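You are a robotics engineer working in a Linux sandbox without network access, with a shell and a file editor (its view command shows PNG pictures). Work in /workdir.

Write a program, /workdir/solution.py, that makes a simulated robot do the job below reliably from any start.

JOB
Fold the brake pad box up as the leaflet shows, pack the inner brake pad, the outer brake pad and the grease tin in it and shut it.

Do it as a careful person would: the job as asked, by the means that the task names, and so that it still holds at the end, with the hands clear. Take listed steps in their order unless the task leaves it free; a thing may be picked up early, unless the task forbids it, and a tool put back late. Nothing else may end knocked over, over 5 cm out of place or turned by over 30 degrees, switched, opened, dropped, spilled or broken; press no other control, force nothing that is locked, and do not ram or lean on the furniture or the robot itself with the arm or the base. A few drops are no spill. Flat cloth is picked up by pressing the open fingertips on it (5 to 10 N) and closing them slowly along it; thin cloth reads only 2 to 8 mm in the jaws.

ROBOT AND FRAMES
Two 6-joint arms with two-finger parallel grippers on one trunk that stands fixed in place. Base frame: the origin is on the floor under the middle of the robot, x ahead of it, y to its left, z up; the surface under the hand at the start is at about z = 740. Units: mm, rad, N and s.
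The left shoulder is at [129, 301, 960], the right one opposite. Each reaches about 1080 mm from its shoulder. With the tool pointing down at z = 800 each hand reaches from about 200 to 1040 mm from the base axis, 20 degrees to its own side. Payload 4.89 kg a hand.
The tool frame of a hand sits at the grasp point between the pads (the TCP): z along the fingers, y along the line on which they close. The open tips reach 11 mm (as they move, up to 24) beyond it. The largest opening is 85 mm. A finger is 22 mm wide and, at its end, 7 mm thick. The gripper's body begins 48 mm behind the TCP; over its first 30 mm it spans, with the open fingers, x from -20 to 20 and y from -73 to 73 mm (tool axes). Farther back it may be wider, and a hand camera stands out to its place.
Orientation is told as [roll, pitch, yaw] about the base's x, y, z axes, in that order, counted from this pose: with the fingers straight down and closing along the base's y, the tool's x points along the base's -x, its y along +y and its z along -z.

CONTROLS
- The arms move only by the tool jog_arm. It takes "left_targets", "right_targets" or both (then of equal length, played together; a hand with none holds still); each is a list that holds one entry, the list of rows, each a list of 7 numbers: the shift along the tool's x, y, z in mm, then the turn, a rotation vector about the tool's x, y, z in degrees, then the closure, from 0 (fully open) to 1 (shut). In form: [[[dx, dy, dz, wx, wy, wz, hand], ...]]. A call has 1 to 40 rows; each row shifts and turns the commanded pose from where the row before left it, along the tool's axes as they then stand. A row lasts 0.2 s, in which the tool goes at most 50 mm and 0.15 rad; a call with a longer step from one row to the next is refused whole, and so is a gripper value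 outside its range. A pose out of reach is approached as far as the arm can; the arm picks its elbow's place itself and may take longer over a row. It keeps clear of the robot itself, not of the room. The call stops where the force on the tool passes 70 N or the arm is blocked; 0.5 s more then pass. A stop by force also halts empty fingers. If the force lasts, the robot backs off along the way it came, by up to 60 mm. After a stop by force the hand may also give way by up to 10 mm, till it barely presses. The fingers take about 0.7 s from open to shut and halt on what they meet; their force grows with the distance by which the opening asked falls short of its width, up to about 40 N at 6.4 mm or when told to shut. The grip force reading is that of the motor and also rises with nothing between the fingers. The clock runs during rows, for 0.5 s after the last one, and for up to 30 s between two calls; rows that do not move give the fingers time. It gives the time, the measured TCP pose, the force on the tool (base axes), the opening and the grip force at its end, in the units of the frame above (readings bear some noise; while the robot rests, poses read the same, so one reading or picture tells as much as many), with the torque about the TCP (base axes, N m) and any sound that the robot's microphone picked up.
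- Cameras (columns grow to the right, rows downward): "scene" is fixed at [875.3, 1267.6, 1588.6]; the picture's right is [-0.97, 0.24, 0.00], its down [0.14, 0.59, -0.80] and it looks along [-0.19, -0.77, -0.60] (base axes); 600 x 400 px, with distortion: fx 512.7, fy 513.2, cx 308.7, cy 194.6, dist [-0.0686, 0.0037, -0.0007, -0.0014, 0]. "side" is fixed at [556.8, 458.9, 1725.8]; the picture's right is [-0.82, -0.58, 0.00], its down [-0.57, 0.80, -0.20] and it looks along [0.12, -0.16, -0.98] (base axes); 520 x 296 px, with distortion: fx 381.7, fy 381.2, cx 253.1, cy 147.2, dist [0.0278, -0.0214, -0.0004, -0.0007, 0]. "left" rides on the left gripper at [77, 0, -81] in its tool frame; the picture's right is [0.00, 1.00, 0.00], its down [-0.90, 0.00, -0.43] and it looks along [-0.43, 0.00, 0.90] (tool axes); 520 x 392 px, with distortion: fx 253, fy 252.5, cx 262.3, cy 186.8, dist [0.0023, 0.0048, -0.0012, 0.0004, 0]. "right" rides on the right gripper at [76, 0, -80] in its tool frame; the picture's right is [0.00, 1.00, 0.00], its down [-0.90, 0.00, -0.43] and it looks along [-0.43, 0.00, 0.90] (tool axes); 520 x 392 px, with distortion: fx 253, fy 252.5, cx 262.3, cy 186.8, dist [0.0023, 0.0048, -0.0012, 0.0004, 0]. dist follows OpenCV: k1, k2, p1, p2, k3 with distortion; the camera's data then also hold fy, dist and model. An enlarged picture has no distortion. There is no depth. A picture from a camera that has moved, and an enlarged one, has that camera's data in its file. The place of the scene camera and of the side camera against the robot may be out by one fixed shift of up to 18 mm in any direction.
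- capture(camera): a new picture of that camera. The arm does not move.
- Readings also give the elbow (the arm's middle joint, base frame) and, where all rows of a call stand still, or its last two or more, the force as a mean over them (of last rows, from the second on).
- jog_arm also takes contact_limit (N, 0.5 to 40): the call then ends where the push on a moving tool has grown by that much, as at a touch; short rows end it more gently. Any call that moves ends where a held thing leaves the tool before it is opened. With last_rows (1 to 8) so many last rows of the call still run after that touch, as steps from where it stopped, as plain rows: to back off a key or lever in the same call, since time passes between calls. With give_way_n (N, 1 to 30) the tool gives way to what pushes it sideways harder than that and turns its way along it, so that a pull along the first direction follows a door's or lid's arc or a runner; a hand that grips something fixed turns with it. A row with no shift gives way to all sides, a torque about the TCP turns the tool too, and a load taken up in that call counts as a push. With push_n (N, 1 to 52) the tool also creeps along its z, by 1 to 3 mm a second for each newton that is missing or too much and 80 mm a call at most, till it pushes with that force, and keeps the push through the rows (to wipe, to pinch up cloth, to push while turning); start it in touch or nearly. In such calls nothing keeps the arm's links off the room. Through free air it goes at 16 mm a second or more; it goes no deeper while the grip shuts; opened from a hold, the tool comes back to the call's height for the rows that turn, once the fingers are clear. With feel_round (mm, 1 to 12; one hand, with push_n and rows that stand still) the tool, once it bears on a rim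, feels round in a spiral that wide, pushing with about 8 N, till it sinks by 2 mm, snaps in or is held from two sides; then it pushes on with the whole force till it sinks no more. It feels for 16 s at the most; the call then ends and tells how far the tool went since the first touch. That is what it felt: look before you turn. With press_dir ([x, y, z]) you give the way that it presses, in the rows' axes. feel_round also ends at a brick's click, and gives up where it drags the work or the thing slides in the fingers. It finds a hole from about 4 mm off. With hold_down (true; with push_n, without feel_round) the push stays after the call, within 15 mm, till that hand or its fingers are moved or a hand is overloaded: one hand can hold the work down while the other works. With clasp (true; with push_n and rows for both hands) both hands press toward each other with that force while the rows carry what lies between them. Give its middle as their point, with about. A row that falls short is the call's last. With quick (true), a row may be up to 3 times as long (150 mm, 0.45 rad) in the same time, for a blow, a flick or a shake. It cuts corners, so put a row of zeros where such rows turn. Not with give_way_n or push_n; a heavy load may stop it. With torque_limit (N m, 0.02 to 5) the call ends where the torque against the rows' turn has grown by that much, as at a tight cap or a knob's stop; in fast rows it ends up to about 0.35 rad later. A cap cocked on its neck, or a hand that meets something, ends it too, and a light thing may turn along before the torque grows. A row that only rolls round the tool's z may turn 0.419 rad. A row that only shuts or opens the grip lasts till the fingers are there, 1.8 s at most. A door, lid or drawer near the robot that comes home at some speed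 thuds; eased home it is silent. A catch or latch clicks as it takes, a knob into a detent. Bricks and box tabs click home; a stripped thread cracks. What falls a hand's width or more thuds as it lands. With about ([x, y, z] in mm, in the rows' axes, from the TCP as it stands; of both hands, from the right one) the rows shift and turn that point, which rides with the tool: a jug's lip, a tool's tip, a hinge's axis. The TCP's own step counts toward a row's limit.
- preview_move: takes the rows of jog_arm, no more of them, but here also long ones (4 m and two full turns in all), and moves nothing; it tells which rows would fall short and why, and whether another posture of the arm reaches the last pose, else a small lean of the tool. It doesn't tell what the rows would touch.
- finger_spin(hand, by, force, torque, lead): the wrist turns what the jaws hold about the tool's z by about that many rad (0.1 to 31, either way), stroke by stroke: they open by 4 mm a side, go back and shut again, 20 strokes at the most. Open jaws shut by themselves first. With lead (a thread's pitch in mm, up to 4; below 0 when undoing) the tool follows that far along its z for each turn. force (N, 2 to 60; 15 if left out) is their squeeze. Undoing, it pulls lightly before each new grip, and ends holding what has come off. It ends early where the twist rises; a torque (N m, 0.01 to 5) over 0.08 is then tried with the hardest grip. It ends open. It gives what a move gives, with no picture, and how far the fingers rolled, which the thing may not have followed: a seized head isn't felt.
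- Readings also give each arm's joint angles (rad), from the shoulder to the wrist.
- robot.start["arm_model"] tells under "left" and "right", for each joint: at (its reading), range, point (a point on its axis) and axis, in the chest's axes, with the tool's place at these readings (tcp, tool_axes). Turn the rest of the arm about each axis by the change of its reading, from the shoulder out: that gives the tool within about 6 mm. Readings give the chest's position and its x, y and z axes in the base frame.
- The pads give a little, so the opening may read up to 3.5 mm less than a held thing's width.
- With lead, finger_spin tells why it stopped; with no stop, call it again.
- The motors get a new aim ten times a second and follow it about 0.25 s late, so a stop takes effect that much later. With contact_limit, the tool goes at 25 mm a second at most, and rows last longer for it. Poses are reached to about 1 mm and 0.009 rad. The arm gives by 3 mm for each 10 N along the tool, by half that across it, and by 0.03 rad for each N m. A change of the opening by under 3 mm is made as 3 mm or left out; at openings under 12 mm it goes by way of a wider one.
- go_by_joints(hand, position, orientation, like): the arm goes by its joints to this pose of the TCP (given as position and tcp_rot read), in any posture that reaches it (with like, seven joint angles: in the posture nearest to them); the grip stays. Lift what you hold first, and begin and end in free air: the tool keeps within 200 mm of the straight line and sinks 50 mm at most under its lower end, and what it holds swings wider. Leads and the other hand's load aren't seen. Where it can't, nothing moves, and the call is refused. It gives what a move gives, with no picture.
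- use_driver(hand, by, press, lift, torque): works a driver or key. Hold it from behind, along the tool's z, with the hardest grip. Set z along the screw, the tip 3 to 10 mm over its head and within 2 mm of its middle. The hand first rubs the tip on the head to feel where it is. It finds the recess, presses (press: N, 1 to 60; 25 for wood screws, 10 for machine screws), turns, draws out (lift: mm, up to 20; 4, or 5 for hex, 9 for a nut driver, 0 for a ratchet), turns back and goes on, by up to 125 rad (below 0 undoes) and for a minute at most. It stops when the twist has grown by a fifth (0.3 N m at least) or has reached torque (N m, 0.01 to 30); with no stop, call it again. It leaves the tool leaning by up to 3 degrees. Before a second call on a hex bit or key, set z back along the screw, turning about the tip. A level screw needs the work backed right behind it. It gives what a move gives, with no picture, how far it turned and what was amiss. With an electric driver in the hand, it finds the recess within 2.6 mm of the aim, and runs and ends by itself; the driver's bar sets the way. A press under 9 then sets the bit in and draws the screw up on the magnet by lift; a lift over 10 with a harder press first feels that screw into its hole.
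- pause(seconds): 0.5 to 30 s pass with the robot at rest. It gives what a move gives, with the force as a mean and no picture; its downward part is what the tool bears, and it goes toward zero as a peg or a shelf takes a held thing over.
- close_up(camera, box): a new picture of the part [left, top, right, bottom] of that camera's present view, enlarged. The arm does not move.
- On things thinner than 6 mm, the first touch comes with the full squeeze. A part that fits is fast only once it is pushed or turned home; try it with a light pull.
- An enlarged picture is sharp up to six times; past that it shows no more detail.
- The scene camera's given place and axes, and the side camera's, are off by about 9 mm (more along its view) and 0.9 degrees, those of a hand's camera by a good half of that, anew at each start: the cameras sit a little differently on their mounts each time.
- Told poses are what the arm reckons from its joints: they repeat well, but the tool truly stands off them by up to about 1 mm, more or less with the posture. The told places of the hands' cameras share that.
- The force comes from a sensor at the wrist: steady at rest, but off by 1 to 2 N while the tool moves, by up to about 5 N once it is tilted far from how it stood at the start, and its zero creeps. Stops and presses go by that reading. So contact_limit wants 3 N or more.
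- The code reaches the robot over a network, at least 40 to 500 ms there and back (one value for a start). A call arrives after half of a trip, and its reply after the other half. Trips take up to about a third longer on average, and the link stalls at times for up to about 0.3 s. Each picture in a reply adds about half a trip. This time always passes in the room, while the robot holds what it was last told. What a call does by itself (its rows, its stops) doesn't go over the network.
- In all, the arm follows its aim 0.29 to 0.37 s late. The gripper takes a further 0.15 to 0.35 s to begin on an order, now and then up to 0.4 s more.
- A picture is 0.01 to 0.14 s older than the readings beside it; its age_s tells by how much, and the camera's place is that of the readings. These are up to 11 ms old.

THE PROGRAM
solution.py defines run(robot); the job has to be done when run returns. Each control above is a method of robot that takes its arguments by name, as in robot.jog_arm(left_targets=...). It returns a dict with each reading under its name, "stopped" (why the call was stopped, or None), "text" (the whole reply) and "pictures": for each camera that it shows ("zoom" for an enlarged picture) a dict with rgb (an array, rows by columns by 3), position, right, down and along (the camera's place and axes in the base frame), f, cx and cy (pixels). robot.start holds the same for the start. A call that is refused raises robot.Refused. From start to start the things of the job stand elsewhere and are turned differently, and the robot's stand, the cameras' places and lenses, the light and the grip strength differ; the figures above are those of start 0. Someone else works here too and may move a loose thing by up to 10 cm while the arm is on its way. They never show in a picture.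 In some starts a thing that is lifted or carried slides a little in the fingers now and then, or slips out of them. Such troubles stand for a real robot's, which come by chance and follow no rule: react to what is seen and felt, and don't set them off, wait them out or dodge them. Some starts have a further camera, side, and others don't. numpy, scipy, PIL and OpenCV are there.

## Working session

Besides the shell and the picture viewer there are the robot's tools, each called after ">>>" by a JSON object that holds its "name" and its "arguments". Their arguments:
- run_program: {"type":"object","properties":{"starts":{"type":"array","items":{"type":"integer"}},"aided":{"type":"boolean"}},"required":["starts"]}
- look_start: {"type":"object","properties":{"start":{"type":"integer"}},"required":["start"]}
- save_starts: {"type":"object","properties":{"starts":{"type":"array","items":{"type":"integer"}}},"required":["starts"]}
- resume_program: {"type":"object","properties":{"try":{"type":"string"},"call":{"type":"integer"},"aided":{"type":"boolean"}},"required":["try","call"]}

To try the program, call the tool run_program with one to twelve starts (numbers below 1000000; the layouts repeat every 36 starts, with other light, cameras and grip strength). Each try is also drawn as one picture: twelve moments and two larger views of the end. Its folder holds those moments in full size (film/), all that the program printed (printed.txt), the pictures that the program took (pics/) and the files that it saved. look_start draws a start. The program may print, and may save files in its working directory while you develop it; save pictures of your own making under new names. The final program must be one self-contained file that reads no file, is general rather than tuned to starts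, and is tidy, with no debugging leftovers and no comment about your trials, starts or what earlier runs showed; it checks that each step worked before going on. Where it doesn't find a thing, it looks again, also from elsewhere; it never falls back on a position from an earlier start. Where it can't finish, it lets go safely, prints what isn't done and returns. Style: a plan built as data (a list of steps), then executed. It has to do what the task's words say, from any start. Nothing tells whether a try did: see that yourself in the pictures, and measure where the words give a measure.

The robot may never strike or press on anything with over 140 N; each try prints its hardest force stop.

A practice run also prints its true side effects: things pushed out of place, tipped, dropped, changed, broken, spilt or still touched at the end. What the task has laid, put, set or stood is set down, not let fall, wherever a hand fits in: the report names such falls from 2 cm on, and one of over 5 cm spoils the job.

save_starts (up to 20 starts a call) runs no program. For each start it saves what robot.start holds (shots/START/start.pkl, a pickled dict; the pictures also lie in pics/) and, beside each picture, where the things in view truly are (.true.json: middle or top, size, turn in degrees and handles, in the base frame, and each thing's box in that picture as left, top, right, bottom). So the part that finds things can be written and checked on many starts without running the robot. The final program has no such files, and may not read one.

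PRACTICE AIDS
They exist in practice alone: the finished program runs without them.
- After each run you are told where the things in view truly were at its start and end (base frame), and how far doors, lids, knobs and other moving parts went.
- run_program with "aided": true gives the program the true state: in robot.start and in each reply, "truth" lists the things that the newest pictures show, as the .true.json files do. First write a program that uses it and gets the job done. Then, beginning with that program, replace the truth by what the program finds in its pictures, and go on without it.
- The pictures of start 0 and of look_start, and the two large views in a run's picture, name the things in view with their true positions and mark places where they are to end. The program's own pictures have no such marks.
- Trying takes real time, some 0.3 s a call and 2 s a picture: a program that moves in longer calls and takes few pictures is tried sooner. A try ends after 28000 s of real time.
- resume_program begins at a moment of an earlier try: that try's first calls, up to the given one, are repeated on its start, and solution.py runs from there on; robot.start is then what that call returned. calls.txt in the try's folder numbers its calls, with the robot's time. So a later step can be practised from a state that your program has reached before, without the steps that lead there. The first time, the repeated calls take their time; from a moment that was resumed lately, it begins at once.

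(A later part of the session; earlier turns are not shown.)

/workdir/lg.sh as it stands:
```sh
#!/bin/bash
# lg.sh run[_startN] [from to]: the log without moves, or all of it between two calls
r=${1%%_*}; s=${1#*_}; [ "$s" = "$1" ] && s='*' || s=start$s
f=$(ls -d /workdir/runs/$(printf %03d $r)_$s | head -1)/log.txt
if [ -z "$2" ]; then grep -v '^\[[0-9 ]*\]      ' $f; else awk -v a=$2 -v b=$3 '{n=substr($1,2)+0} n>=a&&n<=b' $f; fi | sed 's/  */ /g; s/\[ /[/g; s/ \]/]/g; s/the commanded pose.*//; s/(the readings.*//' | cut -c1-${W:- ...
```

```bash
cd /workdir; sed -n 1,330p src/g_job.py
```

```text
# ---------------------------------------------------------------- the job

OVERVIEWS = [{'left': (vec(x, left, 1090), tool(-X, -X, lean)), 'right': (vec(x, right, 1090), tool(-X, -X, lean))}
             for x, left, right, lean in ((480, 350, -150, 0), (560, 520, 100, 10), (560, 100, -320, 10))]
OVERDRAW = 1.2


class Job:
    def __init__(self, robot):
        self.robot, self.arms, self.room = robot, Arms(robot), Room()
        self.cameras = {name: Camera(5, .5) if name in HANDS else Camera(12, .9) for name in robot.start['pictures']}
        self.pressing, self.held = set(), {}
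        self.creased, self.named, self.packed, self.done = [], set(), [], []

    # ------------------------------------------------------------ getting about

    def route(self, hand, pose):
        """A free way to the pose, or None; the other hand makes way if it has nothing to do."""
        arms, other = self.arms, OTHER[hand]

        def leg(start, goal):
            return plan_route(self.room, hand, start, goal, arms.posture(other).balls[0], self.held.get(hand))

        def plan():
            direct = leg(arms.aim[hand], pose)
            if direct or hand in self.held:
                return direct
            legs = leg(arms.aim[hand], REST[hand]), leg(REST[hand], pose)
            return legs[0] + legs[1] if all(legs) else None
        arms.aim[hand] = arms.pose(hand)
        near = between(Posture(hand, *stack([pose])).balls, arms.posture(other).balls)[0] < 30
        poses = None if near and self.is_idle(other) else plan()
        if poses is None and self.is_idle(other):
            self.part(other)
            poses = plan()
        return poses

    def follow(self, hand, poses):
        if poses is None:
            raise Trouble(f'the {hand} arm has no free way')
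        if hand not in self.held:
            self.arms.closure[hand] = 1.
        self.arms.play({hand: poses})

    def travel(self, hand, pose):
        self.follow(hand, self.route(hand, pose))

    def part(self, hand):
        """Send a hand to its rest; where the arms bar each other's way, they first edge apart."""
        arms, room = self.arms, self.room
        for mover in 3 * (hand, OTHER[hand]):
            if self.is_idle(hand) and self.is_idle(mover):
                arms.aim[mover], other = arms.pose(mover), arms.posture(OTHER[mover]).balls[0]
                poses = (plan_route(room, mover, arms.aim[mover], REST[mover], other)
                         or side_step(room, mover, arms.aim[mover], other))
                if poses:
                    self.follow(mover, poses)

    def is_idle(self, hand):
        return hand not in self.pressing and hand not in self.held and not self.is_resting(hand)

    def is_resting(self, hand):
        return np.linalg.norm(self.arms.pose(hand)[0] - REST[hand][0]) < 20

    def rest(self, hand):
        if not self.is_resting(hand):
            self.travel(hand, REST[hand])

    def approach(self, hand, pose, above=45, width=0):
        """Come down on a pose from above, stopping at any touch on the way."""
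        if self.is_idle(OTHER[hand]):
            self.part(OTHER[hand])
        self.travel(hand, (pose[0] + above * Z, pose[1]))
        self.arms.open(hand, width)
        self.arms.true_up(hand)
        self.arms.go(hand, (*pose, 8), limit=6)

    def press_on(self, hand, pose, force):
        """Set a hand's fingertips down at the pose and bear on what is there."""
        self.approach(hand, (pose[0] + 6 * Z, pose[1]), above=50)
        self.pressing.add(hand)
        self.arms.nudge(hand, -8 * Z, 4)
        self.arms.settle(hand, -force * Z, Z)
        if self.arms.push(hand)[2] > -force / 2 or abs(self.arms.pose(hand)[0][2] - pose[0][2]) > 6:
            raise Trouble(f'the {hand} hand came down at the wrong height')

    def lift_off(self, hand):
        if -self.arms.push(hand)[2] > 12:
            self.arms.settle(hand, -4 * Z, rounds=1)
        self.arms.go(hand, *[(self.arms.aim[hand][0] + up * Z, self.arms.aim[hand][1], step)
                             for up, step in ((8, 4), (60, 20))])
        self.pressing.discard(hand)

    def slide(self, contacts, places, force):
        """Draw something through the places with fingertips that bear on it."""
        def tips(place):
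            return {hand: resting_on(place.to_base(spot), R) for hand, (spot, R) in contacts.items()}
        for hand in HANDS:
            if hand not in contacts:
                self.rest(hand)
        for hand, pose in tips(places[0]).items():
            self.press_on(hand, pose, force)
        for i in range(0, len(places) - 1, 2):
            start, end = tips(places[i]), tips(places[min(i + 2, len(places) - 1)])
            rows = int(max(np.linalg.norm(end[hand][0] - start[hand][0]) for hand in contacts) / 6) + 1
            self.arms.play({hand: [(self.arms.aim[hand][0] + (end[hand][0] - start[hand][0]) * (k + 1) / rows, R)
                                   for k in range(rows)] for hand, (_, R) in contacts.items()})
            for hand in contacts:
                if np.hypot(*self.arms.push(hand)[:2]) > force + 4:
                    raise Trouble('the slide met something')
                self.arms.settle(hand, -force * Z, Z, rounds=1)
        for hand in contacts:
            self.lift_off(hand)

    # ------------------------------------------------------------ looking

    def capture(self, camera):
        picture = self.robot.capture(camera=camera)['pictures'][camera]
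        return View(picture, self.cameras[camera], [self.arms.posture(hand).balls[0] for hand in HANDS])

    def go_look(self, hands, points, distance, cost=None, others=None):
        """Take one of these hands to where it sees the points well; gives that hand."""
        middle, ways = points.mean(0), []
        for hand in hands:
            def price(eyes, Rs):
                return angle_to(Rs, self.arms.pose(hand)[1]) / 20 + (cost(eyes, Rs) if cost else slant(eyes - middle, Z) / 2)
            idle = len(hands) > 1 and self.is_idle(OTHER[hand])
            other = Posture(OTHER[hand], *stack([REST[OTHER[hand]]])) if idle else self.arms.posture(OTHER[hand])
            balls = other.balls if others is None else np.concatenate([other.balls, others])
            ways += [(*way, hand) for way in viewpoints(self.room, hand, points, balls, distance, price)]
        for _, pose, hand in sorted(ways, key=lambda way: -way[0]):
            if len(hands) > 1 and self.is_idle(OTHER[hand]):
                self.rest(OTHER[hand])
            poses = self.route(hand, pose)
            if poses:
                self.follow(hand, poses)
                return hand
        raise Trouble('no hand can get a view')

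    def box_points(self):
        return self.room.card()[1::7]

    def see_box(self, view, guesses=(), unsure=()):
        """Update the box's place and the unsure creases from a view; gives how far it has moved."""
        room = self.room
        found = sight_box(view, room.box, [room.angles, *guesses], self.creased, unsure)
        if found.share < .6:
            raise Trouble("the box isn't seen where it should be")
        moved = np.linalg.norm(found.place.to_base(RIMS['floor']) - room.box.to_base(RIMS['floor']), axis=-1).max()
        room.box = found.place
        room.angles.update({name: found.angles[name] for name in unsure})
        return moved

    def look_at_box(self, hands=HANDS, guesses=(), unsure=(), slope=0):
        """Find the box with a hand's camera, from other sides and from farther off if need be."""
        eyes_before = []
        for distance in (340, 400, 480):
            def cost(eyes, Rs):
                return abs(slant(eyes - self.room.box.origin, Z) - slope) / 2 + sum(
                    np.maximum(200 - np.linalg.norm(eyes - eye, axis=1), 0) / 5 for eye in eyes_before)
            view = self.capture(self.go_look(hands, self.box_points(), distance, cost))
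            try:
                return self.see_box(view, guesses, unsure)
            except Trouble:
                eyes_before.append(view.position)
        raise Trouble("the box isn't found")

    def survey(self):
        """Find the blank, the table, the leaflet and the three things."""
        for poses in [{}] + OVERVIEWS:
            for hand, pose in poses.items():
                self.travel(hand, pose)
            if self.take_in({name: self.capture(name) for name in self.cameras}):
                return
        raise Trouble("the blank, the table, the leaflet and the parts aren't all seen")

    def take_in(self, views):
        room, near = self.room, [views[hand] for hand in HANDS]
        fixed = [view for name, view in views.items() if name not in HANDS]
        rough, score = max((find_blank([view]) for view in views.values()), key=lambda match: match[1])
        box = max((sight_box(view, rough, [FLAT]) for view in near), key=lambda sighting: sighting.share)
        if score < .6 or box.share < .6:
            return False
        for view in fixed:
            view.camera.error = np.zeros(6)
            apparent = sight_box(view, box.place, [FLAT]).place
            view.camera.error[:3] = (box.place.origin - apparent.origin) @ view.told_axes
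            fit_outline([view] + near, box.place, FLAT, cameras=[view.camera])
        table, table_score = find_table([views['scene']] + near, box.place)
        leaflet, leaflet_score = find_leaflet(views['scene'], table)
        if table_score < .3 or leaflet_score < .1:
            return False
        room.box, room.table, room.leaflet = box.place, table, leaflet
        for solid, names in ((PAD, (INNER, OUTER)), (TIN, (GREASE,))):
            places = []
            for view in [views['scene']] + list(views.values()):
                for place in self.spot(view, solid, table.origin, 500):
                    if all(np.linalg.norm(place.origin - known.origin) > 42 for known in places):
                        places.append(place)
            room.things.update(zip(names, places))
        return len(room.things) == len(SOLIDS)

    def spot(self, view, solid, middle, half):
        """Places on the table or in the box at which the view shows such a thing, but for packed ones."""
        room = self.room
        ignored = [room.leaflet.to_base(LEAFLET_CORNERS)]
        berths = [room.box.to_base(BERTHS[name][0]) for name in self.packed]
        return [place for place in spot_things(view, solid, middle * (1, 1, 0) + TABLE_Z * Z, half, ignored)
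                if room.from_table_edge(place.origin) > 10
                and all(np.linalg.norm(place.origin - berth) > 25 for berth in berths)]

    def look_at_thing(self, name):
        """Find a thing exactly, near where it was or else wherever a camera shows one."""
        room, solid = self.room, SOLIDS[name]

        def leads():
            yield room.things[name].origin, 220
            if solid is PAD and name not in self.named:
                yield room.things[name].origin, 220
            yield room.things[name].origin, 380
            for camera in self.cameras.keys() - set(HANDS):
                for hand in HANDS:
                    self.rest(hand)
                for place in self.spot(self.capture(camera), solid, room.table.origin, 500):
                    yield place.origin, 260
            for x in (0, -280, 280):
                yield room.table.to_base(x * X), 450
        for middle, distance in leads():
            around = middle + raised([distance * .3 * heading(t)[:2] for t in range(0, 360, 45)], 0)
            hand = self.go_look(HANDS, around, distance)
            view = self.capture(hand)
            places = self.spot(view, solid, middle, int(.8 * distance))
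            for place in sorted(places, key=lambda place: np.linalg.norm(place.origin - middle)):
                in_box = (abs(room.box.to_local(place.origin)[:2]) < (91, 74)).all()
                place, score = sight_thing(view, solid, Place(place.origin + in_box * CARD * Z, place.yaw))
                if score > .55 and (solid is TIN or self.name_pad(hand, view, place) == name):
                    room.things[name] = place
                    return
        raise Trouble(f"the {name} isn't found")

    def name_pad(self, hand, view, place):
        """Read a pad's label in a close-up and note its place under that name."""
        uv = view.project(np.concatenate(placed(PAD, place)))
        box = np.clip([*(uv.min(0) - 6), *(uv.max(0) + 6)], 0, np.tile(view.seen.shape[::-1], 2))
        zoom = self.robot.close_up(camera=hand, box=[int(k) for k in box])['pictures']['zoom']
        name, lead = read_label(View(zoom, self.cameras[hand], []), place)
        things, other = self.room.things, OUTER if name == INNER else INNER
        if lead < .04 or name in self.packed:
            return None
        if other in things and not self.named and (np.linalg.norm(things[other].origin - place.origin)
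                                                   < np.linalg.norm(things[name].origin - place.origin)):
            things[other] = things[name]
        things[name], self.named = place, {INNER, OUTER}
        return name

    def calibrate(self):
        """Learn how the hands' cameras sit, from views of the flat blank from several sides."""
        room, views = self.room, []
        for hand in HANDS:
            self.rest(OTHER[hand])
            before = []

            def cost(eyes, Rs):
                return slant(eyes - room.box.origin, Z) / 4 - np.min([
                    np.minimum(angle_to(Rs, R), 150) / 4 + np.minimum(np.linalg.norm(eyes - eye, axis=1), 250) / 12
                    for eye, R in before] or [0], axis=0)
            for _ in range(3):
                views.append(self.capture(self.go_look([hand], self.box_points(), 340, cost)))
                before.append((views[-1].position, self.arms.pose(hand)[1]))
        self.see_box(views[-1])
        cameras = [self.cameras[hand] for hand in HANDS]
        found = fit_outline(views, room.box, FLAT, cameras=cameras, reaches=(18, 12, 5, 3))
        if found.share < .85:
            for camera in cameras:
                camera.error = np.zeros(6)
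            raise Trouble("the views of the blank don't agree")
        for camera in cameras:
            camera.known = True
        room.box = found.place

    # ------------------------------------------------------------ making room

    def choosers(self):
        """The ways to do each of the steps that are still to come."""
        angles, choosers = dict(self.room.angles), [Shutter()]
        for step in PLAN:
            if step.fold and step.name not in self.done:
                choosers.append(Chooser(step.fold, angles))
                angles.update(step.leaves)
        return choosers

    def make_room(self):
        """Slide the box to where both hands reach all that is left to do, and clear the table around it."""
        room, choosers, slides = self.room, self.choosers(), 0
        for _ in range(14):
            goal = work_place(room, choosers, 2 + 2 * slides)
            slid, turned = way_of_box(room.box, goal)
            card = card_points(room.angles)
            swept = np.concatenate([place.to_base(card[card[:, 2] < 25][::2]) for place in slid + turned])
            fingers = goal.to_base(footing(choosers))
            shift, turn = np.linalg.norm(goal.origin - room.box.origin), abs(wrap(goal.yaw - room.box.yaw))
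            in_way = [name for name, thing in room.things.items()
                      if nearest(thing_balls(name, thing), fingers) < 43
                      or nearest(thing_balls(name, thing), swept) < (35 if shift or turn else 20)]
            if in_way:
                name = max(in_way, key=lambda name: best_grasp(room, name, room.things[name]))
                self.clear_away(name, np.concatenate([points + radius * heading(t) for t in range(0, 360, 60)
                                                      for points, radius in ((swept[::2], 25), (fingers, 34))]))
            elif shift or turn:
                self.slide_box(*((slid[:8], False) if shift > 30 or not turn else (turned, True)))
                slides += shift < 175
            else:
                return
        raise Trouble("the box doesn't get to its place")

    def slide_box(self, places, turning):
        """The fingers creep on the card as they draw it, so they go farther than the box is to."""
        room, start, end = self.room, places[0], places[-1]
        beyond = start.moved(*(OVERDRAW * (end.origin - start.origin))[:2], OVERDRAW * (end.yaw - start.yaw))
        drawn = way_of_box(start, beyond)[turning]
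        self.slide(box_presses(room, drawn, turning, CARD + THING_HEIGHT * (GREASE in self.packed)), drawn, 15)
        room.box = end
        self.look_at_box()

    def clear_away(self, name, keep_off):
        """Set a thing down off these points, unless it turns out to lie elsewhere."""
        was = self.room.things[name].origin
        self.look_at_thing(name)
```

```bash
cd /workdir; sed -n 331,640p src/g_job.py; cat src/z_dev.py; cat tmp/front_exp.py
```

```text
        if np.linalg.norm(self.room.things[name].origin - was) < 30:
            self.draw_near(name)
            hand, grasp, pose = clearing(self.room, name, keep_off)
            self.pick_up(name, hand, grasp)
            self.set_down(hand, pose)

    def draw_near(self, name):
        """Slide a thing that can't be grasped where it lies."""
        for _ in range(4):
            if best_grasp(self.room, name, self.room.things[name]) > 4:
                return
            contacts, places = thing_slide(self.room, name)
            self.slide(contacts, places, 9 if SOLIDS[name] is PAD else 6)
            self.room.things[name] = places[-1]
            self.look_at_thing(name)
        raise Trouble(f'the {name} stays out of reach')

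    # ------------------------------------------------------------ folding

    def perform(self, hand, actions, shift=0):
        """Carry out a fold's actions while the other hand holds the box.

        shift is how far from its seen place the card was felt to be; it is given back.
        """
        arms, box = self.arms, self.room.box
        give = arms.posture(hand).compliance()

        def path(moves):
            return [(box.to_base(tip) + shift + give @ box.axes @ push, box.axes @ R, step) for tip, R, step, push in moves]
        for kind, group in itertools.groupby(actions, type):
            action, *more = group
            if kind is Move:
                arms.go(hand, *path([action] + more))
            elif kind is Sweep:
                arms.go(hand, *path(action.moves), limit=12)
            elif kind is Lift:
                shift = self.lift_edge(hand, action)
            elif kind is Dwell:
                arms.wait(action.seconds)
            elif kind is Brace:
                arms.settle(OTHER[hand], box.axes @ action.push)
            elif kind is Feel:
                along = None if action.along is None else box.axes @ action.along
                shift = shift + arms.settle(hand, box.axes @ action.push, along)
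                if np.linalg.norm(shift) > 10:
                    raise Trouble("the finger doesn't meet the card where it should")
            elif kind is Meet:
                if arms.push(hand) @ box.axes @ action.push < action.push @ action.push:
                    raise Trouble('the card has slipped from the finger')
            elif kind is Press:
                arms.settle(hand, box.axes @ action.push, Z)
                arms.wait(action.seconds)
                if not action.low < box.to_local(arms.pose(hand)[0])[2] < action.high:
                    raise Trouble("the fold doesn't go home")
        return shift

    def lift_edge(self, hand, lift):
        """Gives how far from its seen place the edge was felt."""
        arms, box = self.arms, self.room.box
        out, touch = box.axes @ lift.out, box.to_base(moves_of(lift.moves)[-1].tip)
        for _ in range(4):
            shift = self.perform(hand, lift.moves)
            felt = (arms.pose(hand)[0] - touch) @ out * out
            self.perform(hand, lift.rise, shift)
            if -arms.push(hand) @ out > lift.hold:
                self.perform(hand, lift.rest, shift)
                return felt
            arms.nudge(hand, 22 * out, 8)
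        raise Trouble('the edge keeps slipping off the finger')

    def choose(self, chooser):
        """The best way to do a step here; the box is moved first if there is no good one."""
        room = self.room
        if min(chooser.best(room, room.box)[0], on_table(room, room.box, [chooser])) < 4:
            self.make_room()
        way = chooser.best(room, room.box)
        if way[0] < 0:
            raise Trouble('the hands have no room for this step')
        return way[1:]

    def crease(self, step):
        room = self.room
        hand, actions, hold = self.choose(Chooser(step.fold, room.angles))
        holder = OTHER[hand]
        self.press_on(holder, room.box.pose(hold), 15)
        if self.look_at_box([hand]) > 12:
            raise Trouble('the box has been moved')
        self.creased += [name for name in step.leaves if name not in self.creased]
        self.approach(hand, room.box.pose(actions[0][:2]))
        self.pressing.add(hand)
        self.perform(hand, actions[1:])
        self.pressing.discard(hand)
        before, room.angles = room.angles, {**room.angles, **step.leaves}
        self.rest(hand)
        self.lift_off(holder)
        self.look_at_box([holder], [before], step.wanted, 22)

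    # ------------------------------------------------------------ packing and shutting

    def pick_up(self, name, hand, grasp):
        arms = self.arms
        self.rest(OTHER[hand])
        self.approach(hand, grasp, width=GRASP_OPENING)
        arms.open(hand, 0)
        if not 40 < arms.opening(hand) < 50:
            arms.open(hand, GRASP_OPENING)
            raise Trouble(f"the {name} isn't in the jaws")
        self.held[hand] = name
        arms.nudge(hand, (CARRY_HEIGHT + 30 * (grasp[0][2] > TABLE_Z)) * Z, 8)

    def check_grip(self, hand):
        if not 40 < self.arms.opening(hand) < 50:
            raise Trouble(f'the {self.held[hand]} has left the jaws')

    def let_down(self, hand, tip, R):
        """Lower what a hand holds till it stands with its foot at the tip's height, and let go."""
        arms = self.arms
        arms.true_up(hand)
        self.check_grip(hand)
        arms.probe(hand, tip - 2 * Z, R, 5)
        if arms.pose(hand)[0][2] > tip[2] + 13:
            raise Trouble(f'the {self.held[hand]} meets something on its way down')
        self.check_grip(hand)
        arms.open(hand, arms.opening(hand) + 7)
        self.room.things[self.held.pop(hand)] = Place(tip + Z, bearing(R[:, 0]))
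        arms.nudge(hand, 70 * Z, 12)

    def set_down(self, hand, pose):
        self.travel(hand, (pose[0] + CARRY_HEIGHT * Z, pose[1]))
        self.let_down(hand, *pose)

    def pack(self, name):
        room, arms = self.room, self.arms
        self.look_at_thing(name)
        self.draw_near(name)
        way = packing(room, name, {hand: grasps(room, name, room.things[name], hand) for hand in HANDS})
        if way is None:
            raise Trouble(f'no hand reaches both the {name} and its place in the box')
        hand, grasp, doorstep, berth = way
        self.pick_up(name, hand, grasp)
        self.travel(hand, room.box.pose(doorstep))
        stops = [doorstep[0] * (1, 1, 0) + 80 * Z, berth[0] + 80 * Z, berth[0]]
        crossing = Posture(hand, *room.box.pose(stack([(tip, berth[1]) for tip in stops]))).balls
        watcher = self.go_look([OTHER[hand]], self.box_points(), 340, others=crossing)
        if self.see_box(self.capture(watcher)) > 15:
            raise Trouble('the box has been moved')
        self.check_grip(hand)
        (tip, _), (low, R) = arms.pose(hand), room.box.pose(berth)
        arms.go(hand, *[(over * (1, 1, 0) + (TABLE_Z + CROSS_HEIGHT) * Z, R, step) for over, step in ((tip, 12), (low, 25))])
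        self.let_down(hand, low - Z, R)
        arms.go(hand, (tip + 45 * Z, R, 25))
        place, score = sight_thing(self.capture(watcher), SOLIDS[name], Place(low, bearing(R[:, 0])))
        if score < .4:
            raise Trouble(f"the {name} isn't seen in its place in the box")
        del room.things[name]
        self.packed.append(name)

    def shut(self):
        room, arms = self.room, self.arms
        self.look_at_box()
        swinger, = self.choose(Shutter())
        tucker = OTHER[swinger]
        self.rest(swinger)
        self.approach(tucker, room.box.pose(FLAP_WAIT[:2]))
        self.pressing.add(tucker)
        self.approach(swinger, room.box.pose(lid_wait(room.angles['back wall'], room.angles['lid'])[:2]), above=20)
        self.pressing.add(swinger)
        if self.see_box(self.capture(tucker)) > 10:
            raise Trouble('the box has been moved')

        def path(moves):
            return [room.box.pose(move[:3]) for move in moves]
        near = lid_finger(min(room.angles['back wall'], 48) - 8, 20, 30, 25)._replace(step=10)
        arms.go(tucker, *path(BACKSTOP))
        arms.go(swinger, *path([near] + LID_SWING), limit=10)
        arms.go(tucker, *path(FLAP_REACH))
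        arms.play({swinger: [move[:2] for move in path(LID_TUCK)], tucker: [move[:2] for move in path(FLAP_TUCK)]}, 20)
        arms.go(tucker, *path([flap_finger(-130, 70)]))
        arms.go(swinger, *path(LID_PRESS), limit=8)
        arms.wait(6)
        self.lift_off(swinger)
        self.pressing.clear()
        before, room.angles = room.angles, {**room.angles, **SHUT}
        self.look_at_box(guesses=[before], unsure=SHUT, slope=52)

    # ------------------------------------------------------------ trouble

    def back_off(self):
        """Take the load off both hands and draw them up out of the work."""
        arms = self.arms
        for hand in sorted(HANDS, key=lambda hand: np.linalg.norm(arms.push(hand))):
            tip, R = arms.pose(hand)
            if hand in self.held and not 40 < arms.opening(hand) < 50:
                self.room.things[self.held.pop(hand)] = Place(tip * (1, 1, 0) + TABLE_Z * Z, bearing(R[:, 0]))
            if tip[2] < TABLE_Z + 80:
                arms.go(hand, (tip, R, 4), (tip + (TABLE_Z + 85 - tip[2]) * Z, R, 12))
        self.pressing.clear()

    def let_go(self):
        """Get out of the work, and set down on the table what is held."""
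        self.back_off()
        for hand, name in list(self.held.items()):
            pose = parking(self.room, name, hand, self.arms.pose(hand), self.room.card())[1]
            if pose is None:
                raise Trouble(f'there is no free place for the {name}')
            self.set_down(hand, pose)

    def recover(self, unsure):
        self.let_go()
        if self.room.table is not None:
            self.look_at_box(unsure=unsure, slope=22 * bool(unsure))

    def leave(self):
        self.let_go()
        for hand in HANDS:
            self.rest(hand)


# ---------------------------------------------------------------- the plan

Step = namedtuple('Step', 'name do wanted fold leaves', defaults=({}, None, {}))
SHUT = {'back wall': 88, 'lid': 92, 'flap': 85}


def folding(name, fold_, leaves, wanted):
    """A step that makes a fold, the angles that it should leave, and the ranges that count as done."""
    step = Step(name, lambda job: job.crease(step), wanted, fold_, leaves)
    return step


def side_up(s):
    side = SIDE_NAME[s]
    return folding(f'fold up the {side}side', side_fold(s),
                   {side + 'side': 95, side + 'front ear': -44, side + 'back ear': -44}, {side + 'side': (84, 112)})


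def ears_in(s):
    side = SIDE_NAME[s]
    return folding(f'fold in the {side}ears', ear_fold(s), {side + 'side': 92, side + 'front ear': 87, side + 'back ear': 87},
                   {side + 'side': (82, 105), side + 'front ear': (65, 125), side + 'back ear': (65, 125)})


def wing_in(s):
    wing = SIDE_NAME[s] + 'wing'
    return folding(f"fold the lid's {wing}", wing_fold(s), {wing: 93}, {wing: (84, 115)})


def pack_step(name):
    return Step(f'pack the {name}', lambda job: job.pack(name))


PLAN = [
    Step('find the blank and the parts', Job.survey),
    Step('slide the blank within reach', Job.make_room),
    Step("learn how the hands' cameras sit", Job.calibrate),
    side_up(-1), side_up(1), ears_in(-1), ears_in(1),
    folding('fold up the front wall and roll it over the ears', front_fold(),
            {'front wall': 90, 'wall top': 90, 'inner wall': 90}, {'front wall': (82, 100)}),
    wing_in(-1), wing_in(1),
    folding("fold the lid's flap", flap_fold(), {'flap': 60}, {'flap': (44, 80)}),
    folding('crease the lid', lid_lift(), {'lid': 24}, {'lid': (13, 45)}),
    folding('raise the back wall', back_fold(), {'back wall': 33, 'lid': 25}, {'back wall': (20, 70)}),
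    pack_step(INNER), pack_step(OUTER), pack_step(GREASE),
    Step('shut the lid and tuck in its flap', Job.shut, {'back wall': (80, 100), 'lid': (83, 105)}),
]
ATTEMPTS = 5


def carry_out(job, step):
    """Try a step till it is seen to have worked; gives what went wrong last, or None."""
    for _ in range(ATTEMPTS):
        try:
            step.do(job)
            amiss = [name for name, (low, high) in step.wanted.items() if not low <= job.room.angles[name] <= high]
            if not amiss:
                return None
            reason = ', '.join(f'the {name} stands at {job.room.angles[name]:.0f} degrees' for name in amiss)
        except (Trouble, job.robot.Refused) as trouble:
            reason = str(trouble)
            with contextlib.suppress(Trouble, job.robot.Refused):
                job.recover([name for name in step.leaves if name in job.creased])
        print(f'{step.name}: {reason}')
    return reason


def run(robot):
    job = Job(robot)
    for step in PLAN:
        if carry_out(job, step):
            print('Not done:', '; '.join(left.name for left in PLAN if left.name not in job.done))
            break
        job.done.append(step.name)
    else:
        print('The box is folded, packed and shut.')
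    with contextlib.suppress(Trouble, robot.Refused):
        job.leave()


# ================================================================ DEV HOOK
import pickle as _pk, time as _time, traceback as _tb, base64 as _b64
np.set_printoptions(suppress=True, precision=1, linewidth=200)
_RESUME = None
_STOP = None
#@@
_N = {'left lid wing': 'left wing', 'right lid wing': 'right wing', 'lid flap': 'flap'}
class _Rob:
    def __init__(s, robot):
        s.r = robot; s.start = robot.start; s.Refused = robot.Refused; s.n = 0; s.t = robot.start['t']; s.truth = {}; s.f = open('log.txt', 'w'); s.caps = 0
        s.note(robot.start)
    def log(s, *a): print(f'[{s.n} {s.t:.0f}]', *a, file=s.f, flush=True)
    def note(s, r):
        s.t = r.get('t', s.t); s.fresh = set()
        for t in r.get('truth') or []:
            k = t['name'].replace('brake pad box ', ''); k = _N.get(k, k); s.truth[k] = t; s.fresh.add(k)
        for l in r.get('text', '').split('\n'):
            if 'sound' in l.lower() or 'heard' in l.lower(): s.log('SOUND', l)
    def __getattr__(s, name):
        def call(**kw):
            try: r = getattr(s.r, name)(**kw)
            except s.Refused as e: s.n += 1; s.log('REFUSED', e); raise
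            s.n += 1; s.note(r); return r
        return call
def _pl(p): return None if p is None else (p.origin.tolist(), float(p.yaw))
def _lp(p): return None if p is None else Place(np.array(p[0]), p[1])
def _state(j):
    r = j.room
    return dict(box=_pl(r.box), table=_pl(r.table), leaflet=_pl(r.leaflet), angles={k: float(v) for k, v in r.angles.items()}, things={k: _pl(v) for k, v in r.things.items()},
                cams={k: (c.error.tolist(), None if c.table_colour is None else c.table_colour.tolist()) for k, c in j.cameras.items()}, creased=list(j.creased), named=list(j.named), packed=list(j.packed), done=list(j.done),
                aim={h: (j.arms.aim[h][0].tolist(), j.arms.aim[h][1].tolist()) for h in HANDS}, closure={h: float(v) for h, v in j.arms.closure.items()}, zero={h: v.tolist() for h, v in j.arms.zero.items()}, n=j.robot.n)
def _load(j, d):
    r = j.room; r.box, r.table, r.leaflet = _lp(d['box']), _lp(d['table']), _lp(d['leaflet']); r.angles = d['angles']; r.things = {k: _lp(v) for k, v in d['things'].items()}
    j.cameras = {}
    for k, (e, c) in d['cams'].items():
        j.cameras[k] = Camera(5, .5) if k in HANDS else Camera(12, .9); j.cameras[k].error = np.array(e); j.cameras[k].table_colour = None if c is None else np.array(c, np.float32)
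    for h in HANDS: j.cameras[h].known = len(d['done']) > 2
    j.creased, j.named, j.packed, j.done = d['creased'], set(d['named']), d['packed'], d['done']
    j.arms.aim = {h: (np.array(a), np.array(b)) for h, (a, b) in d['aim'].items()}; j.arms.closure = d['closure']; j.arms.zero = {h: np.array(v) for h, v in d['zero'].items()}; j.robot.n = d['n']
def _truebox(R):
    t = R.truth.get('brake pad box')
    if not t: return None
    return Place(vec(*t['centre'][:2], 740), t['yaw'])
def _cmp(j):
    R, r = j.robot, j.room; t = _truebox(R); s = f'box {r.box.origin[:2]} {r.box.yaw:.1f}'
    if t: s += f' err {t.to_local(r.box.origin)[:2]} {wrap(r.box.yaw - t.yaw):.1f}'
    return s + ' | ' + ' '.join(f"{''.join(w[0] for w in k.split()) if ' ' in k else k}={r.angles[k]:.0f}" + (f"/{R.truth[k]['now']:.0f}" + '?' * (k not in R.fresh) if k in R.truth else '') for k in PANELS
                                if k in j.creased or abs(R.truth.get(k, {}).get('now', 0)) > 3)
def _wrap(cls, name, after=None, before=None):
    old = getattr(cls, name)
    def new(self, *a, **k):
        if before: before(self, *a, **k)
        out = old(self, *a, **k)
        if after: after(self, out, *a, **k)
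        return out
    setattr(cls, name, new)
def _cap(j, view, camera):
    R = j.robot; R.caps += 1; p = dict(view.picture); p['rgb'] = cv2.imencode('.png', p['rgb'])[1].tobytes()
    _pk.dump(dict(picture=p, camera=camera, state=_state(j), balls=[j.arms.posture(h).balls[0] for h in HANDS], truth={k: R.truth[k] for k in R.truth}, fresh=R.fresh, poses={h: j.arms.pose(h) for h in HANDS}), open(f'cap{R.n:03d}.pkl', 'wb'))
_wrap(Job, 'capture', _cap)
_wrap(Job, 'see_box', lambda j, out, *a, **k: j.robot.log(f'see share {_LAST[0].share:.2f} moved {out:.1f}', _cmp(j)))
def _thing(j, out, name):
    p, t = j.room.things[name], j.robot.truth.get(name)
    j.robot.log('thing', name, p.origin, round(p.yaw, 1), *(['err', p.origin[:2] - t['centre'][:2], round((p.yaw - t['yaw'] + 90) % 180 - 90, 1)] if t else []))
_wrap(Job, 'look_at_thing', _thing)
_wrap(Job, 'slide', None, lambda j, c, places, f: j.robot.log('slide', list(c), f, places[0].origin[:2], round(places[0].yaw), '->', places[-1].origin[:2], round(places[-1].yaw)))
_JOB = [None]; _LAST = [None]
def _play(a, out, paths, limit=None):
    j = _JOB[0]; b = j.room.box
    for h in paths:
        tip = a.pose(h)[0]
        if b is not None and tip[2] < 830: j.robot.log('    ', h, len(paths[h]), 'tip', b.to_local(tip), 'aim', b.to_local(a.aim[h][0]), 'push', a.push(h) @ b.axes, 'other', a.push(OTHER[h]) @ b.axes, f'w {a.opening(h):.0f}')
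_wrap(Arms, 'play', _play)
def _logged(name, show):
    old = globals()[name]
    def new(*a, **k):
        t0 = _time.process_time(); out = old(*a, **k); show(out, _time.process_time() - t0, *a); return out
    globals()[name] = new
def _sb(out, dt, *a): _LAST[0] = out; (out.share < .8 or dt > 4) and _JOB[0].robot.log(f'  sight_box share {out.share:.2f} cpu {dt:.1f}')
_logged('sight_box', _sb)
_logged('sight_thing', lambda out, dt, v, s, p: _JOB[0].robot.log(f'  sight_thing {out[0].origin} {out[0].yaw:.1f} score {out[1]:.2f} from {p.origin} {p.yaw:.1f}'))
_logged('read_label', lambda out, dt, *a: _JOB[0].robot.log('  label', out))
_logged('work_place', lambda out, dt, *a: _JOB[0].robot.log('  work_place', out, f'cpu {dt:.1f}'))
_init = Trouble.__init__
def _tr(self, *a):
    _init(self, *a); j = _JOB[0]
    if not j or 'changed by as much' in a[0] and 'probe' in [f.name for f in _tb.extract_stack()]: return
    j.robot.log('TROUBLE', a[0][:70], [f.name for f in _tb.extract_stack()[-7:-1] if f.name != 'new'])
    if 'fell short' in a[0] or 'stopped in' in a[0]:
        P = {h: j.arms.posture(h) for h in HANDS}
        j.robot.log('   why', [l[:200] for l in j.arms.reading['text'].split('\n') if ':' not in l[:28] and 'joints allow' not in l][:3], 'gap', between(P['left'].balls, P['right'].balls).round())
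        for h in HANDS: j.robot.log('   ', h, 'at', j.arms.pose(h)[0], 'local', j.room.box and j.room.box.to_local(j.arms.pose(h)[0]), 'z', j.arms.pose(h)[1][:, 2].round(2).tolist(), 'roll', P[h].roll.round(), 'slack', P[h].slack.round(), 'push', j.arms.push(h))
Trouble.__init__ = _tr
_jobinit = Job.__init__
def _ji(self, robot):
    _jobinit(self, robot); _JOB[0] = self
    if _RESUME: _load(self, _RESUME)
Job.__init__ = _ji
_carry = carry_out
class _Stop(Exception): pass
def carry_out(job, step):
    if step.name in job.done:
        job.done.remove(step.name); job.done.sort(key=[s.name for s in PLAN].index); return None
    i = [s.name for s in PLAN].index(step.name); R = job.robot
    if _STOP is not None and i > _STOP: raise _Stop
    _pk.dump(_state(job), open(f'state{i:02d}.pkl', 'wb')); R.log('=====', i, step.name)
    out = _carry(job, step)
    if i == 0 and job.room.table: R.log('table', job.room.table, 'leaflet', job.room.leaflet, job.room.things, _cmp(job))
    if i == 2: R.log('cams', {h: job.cameras[h].error for h in HANDS}, _cmp(job))
    return out
_run = run
def run(robot):
    R = _Rob(robot)
    try: _run(R)
    except _Stop: pass
    except Exception: R.log(_tb.format_exc()); print(_tb.format_exc()[-900:])
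    R.log('END cpu', round(_time.process_time()))
def ang(j,tag,h):
    f=set()
    for c in j.cameras: j.robot.capture(camera=c); f|=j.robot.fresh
    B=j.room.box; t=_truebox(j.robot); a=j.arms
    j.robot.log(tag,' '.join(f"{''.join(w[0] for w in k.split())}{j.robot.truth[k]['now']:.0f}" for k in ('front wall','wall top','inner wall','left side','right side','left front ear','right front ear') if k in f),'box',B.to_local(t.origin)[1].round(1),'tip',B.to_local(a.pose(h)[0])[1:],'F',(a.push(h)@B.axes)[1:],'hold',(a.push(OTHER[h])@B.axes)[1:])
def prep(j):
    room=j.room; step=PLAN[7]
    hand, actions, hold = j.choose(Chooser(step.fold, room.angles)); holder=OTHER[hand]
    j.press_on(holder, room.box.pose(hold), 15); j.look_at_box([hand])
    j.approach(hand, room.box.pose(actions[0][:2])); j.pressing.add(hand)
    k=[i for i,a in enumerate(actions) if isinstance(a,Brace)][1]
    shift=j.perform(hand, actions[1:k+1]); return hand,shift,actions[k+1:]
```

```bash
cd /workdir; ls runs | tail -8; sed -n '/^def exp/,$p' solution.py; W=200 ./lg.sh 63 0 2000 | grep -v '^\[[0-9]* [0-9]*\] \(left\|right\)' | tail -30
```

```text
061_start1
061_start2
061_start3
062_start0
062_start1
062_start2
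062_start3
063_start2
def exp(j):
    h,shift,rest=prep(j); a=j.arms; B=j.room.box; ang(j,'go',h); give=a.posture(h).compliance()
    for i in range(16):
        F=a.push(h)@B.axes
        want=np.clip(-F[1]*.15,0,5)
        d=vec(0,-2.5,0)+(B.axes.T@give@B.axes)@vec(0,0,np.clip(want-F[2],-4,6))
        a.nudge(h,B.axes@d,1.5); ang(j,f'p{i}',h)
        if a.push(h)@B.axes[:,1]<-36: break

def _run(robot):
    exp(Job(robot))
[188 523] see share 0.96 moved 1.2 box [655.4 151.5] 100.8 err [-0.8 -1.2] -0.2 | ls=92/90 lfe=90/88 lbe=93/89 rs=93/92 rfe=87/86 rbe=87/87
[208 577] go fw90 wt98 iw48 ls90 rs91 lfe90 rfe90 box 1.1 tip [-30.3 5.2] F [-2.7 -1.1] hold [10.8 -48.3]
[213 580] p0 fw88 wt98 iw51 ls90 rs91 box 1.1 tip [-32.2 4.3] F [-5.4 1.3] hold [10.4 -48.6]
[218 583] p1 fw88 wt97 iw54 ls90 rs91 box 1.1 tip [-34.4 3.8] F [-6.1 2.6] hold [10.2 -48.5]
[223 586] p2 fw88 wt97 iw57 ls90 rs91 box 2.0 tip [-36.2 2.9] F [-6.6 3.9] hold [10.2 -48.4]
[228 589] p3 fw88 wt97 iw59 ls90 rs91 box 2.0 tip [-37. 2.6] F [-10.5 -0.5] hold [10.4 -48.]
[233 592] p4 fw88 wt96 iw62 ls90 rs91 box 1.1 tip [-38.2 2.7] F [-14.4 0.] hold [10.4 -48.]
[238 596] p5 fw88 wt86 iw78 ls90 rs91 box 1.1 tip [-41.4 4.] F [-15.7 0.2] hold [10.8 -48.2]
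[243 599] p6 fw89 wt78 iw90 ls90 rs91 box 1.1 tip [-44.8 4.4] F [-15. 2.3] hold [11.1 -48.1]
[248 602] p7 fw89 wt74 iw97 ls90 rs91 box 1.1 tip [-47.1 4.4] F [-13.2 2.] hold [11.1 -48.2]
[253 605] p8 fw89 wt70 iw104 ls90 rs91 box 1.1 tip [-49.4 4.5] F [-13. 1.3] hold [11.1 -48.2]
[258 608] p9 fw90 wt70 iw107 ls90 rs91 box 1.1 tip [-51.7 4.8] F [-16.7 0.4] hold [11.4 -48.]
[263 611] p10 fw90 wt70 iw107 ls90 rs91 box 1.1 tip [-52.1 4.8] F [-23.1 1.4] hold [12. -47.8]
[268 614] p11 fw90 wt70 iw107 ls90 rs91 box -0.9 tip [-53.2 4.8] F [-30.2 3.3] hold [14.7 -47.6]
[273 617] p12 fw90 wt70 iw107 ls90 rs91 box -1.9 tip [-54.7 4.8] F [-33.8 3.] hold [18. -46.6]
[278 621] p13 fw90 wt70 iw107 ls90 rs91 box -3.9 tip [-56.7 5.1] F [-35.6 5.1] hold [21.5 -47.]
[283 624] p14 fw90 wt70 iw107 ls90 rs91 box -6.8 tip [-59. 5.3] F [-37.9 2.8] hold [21.4 -47.1]
[283 624] END cpu 2
```

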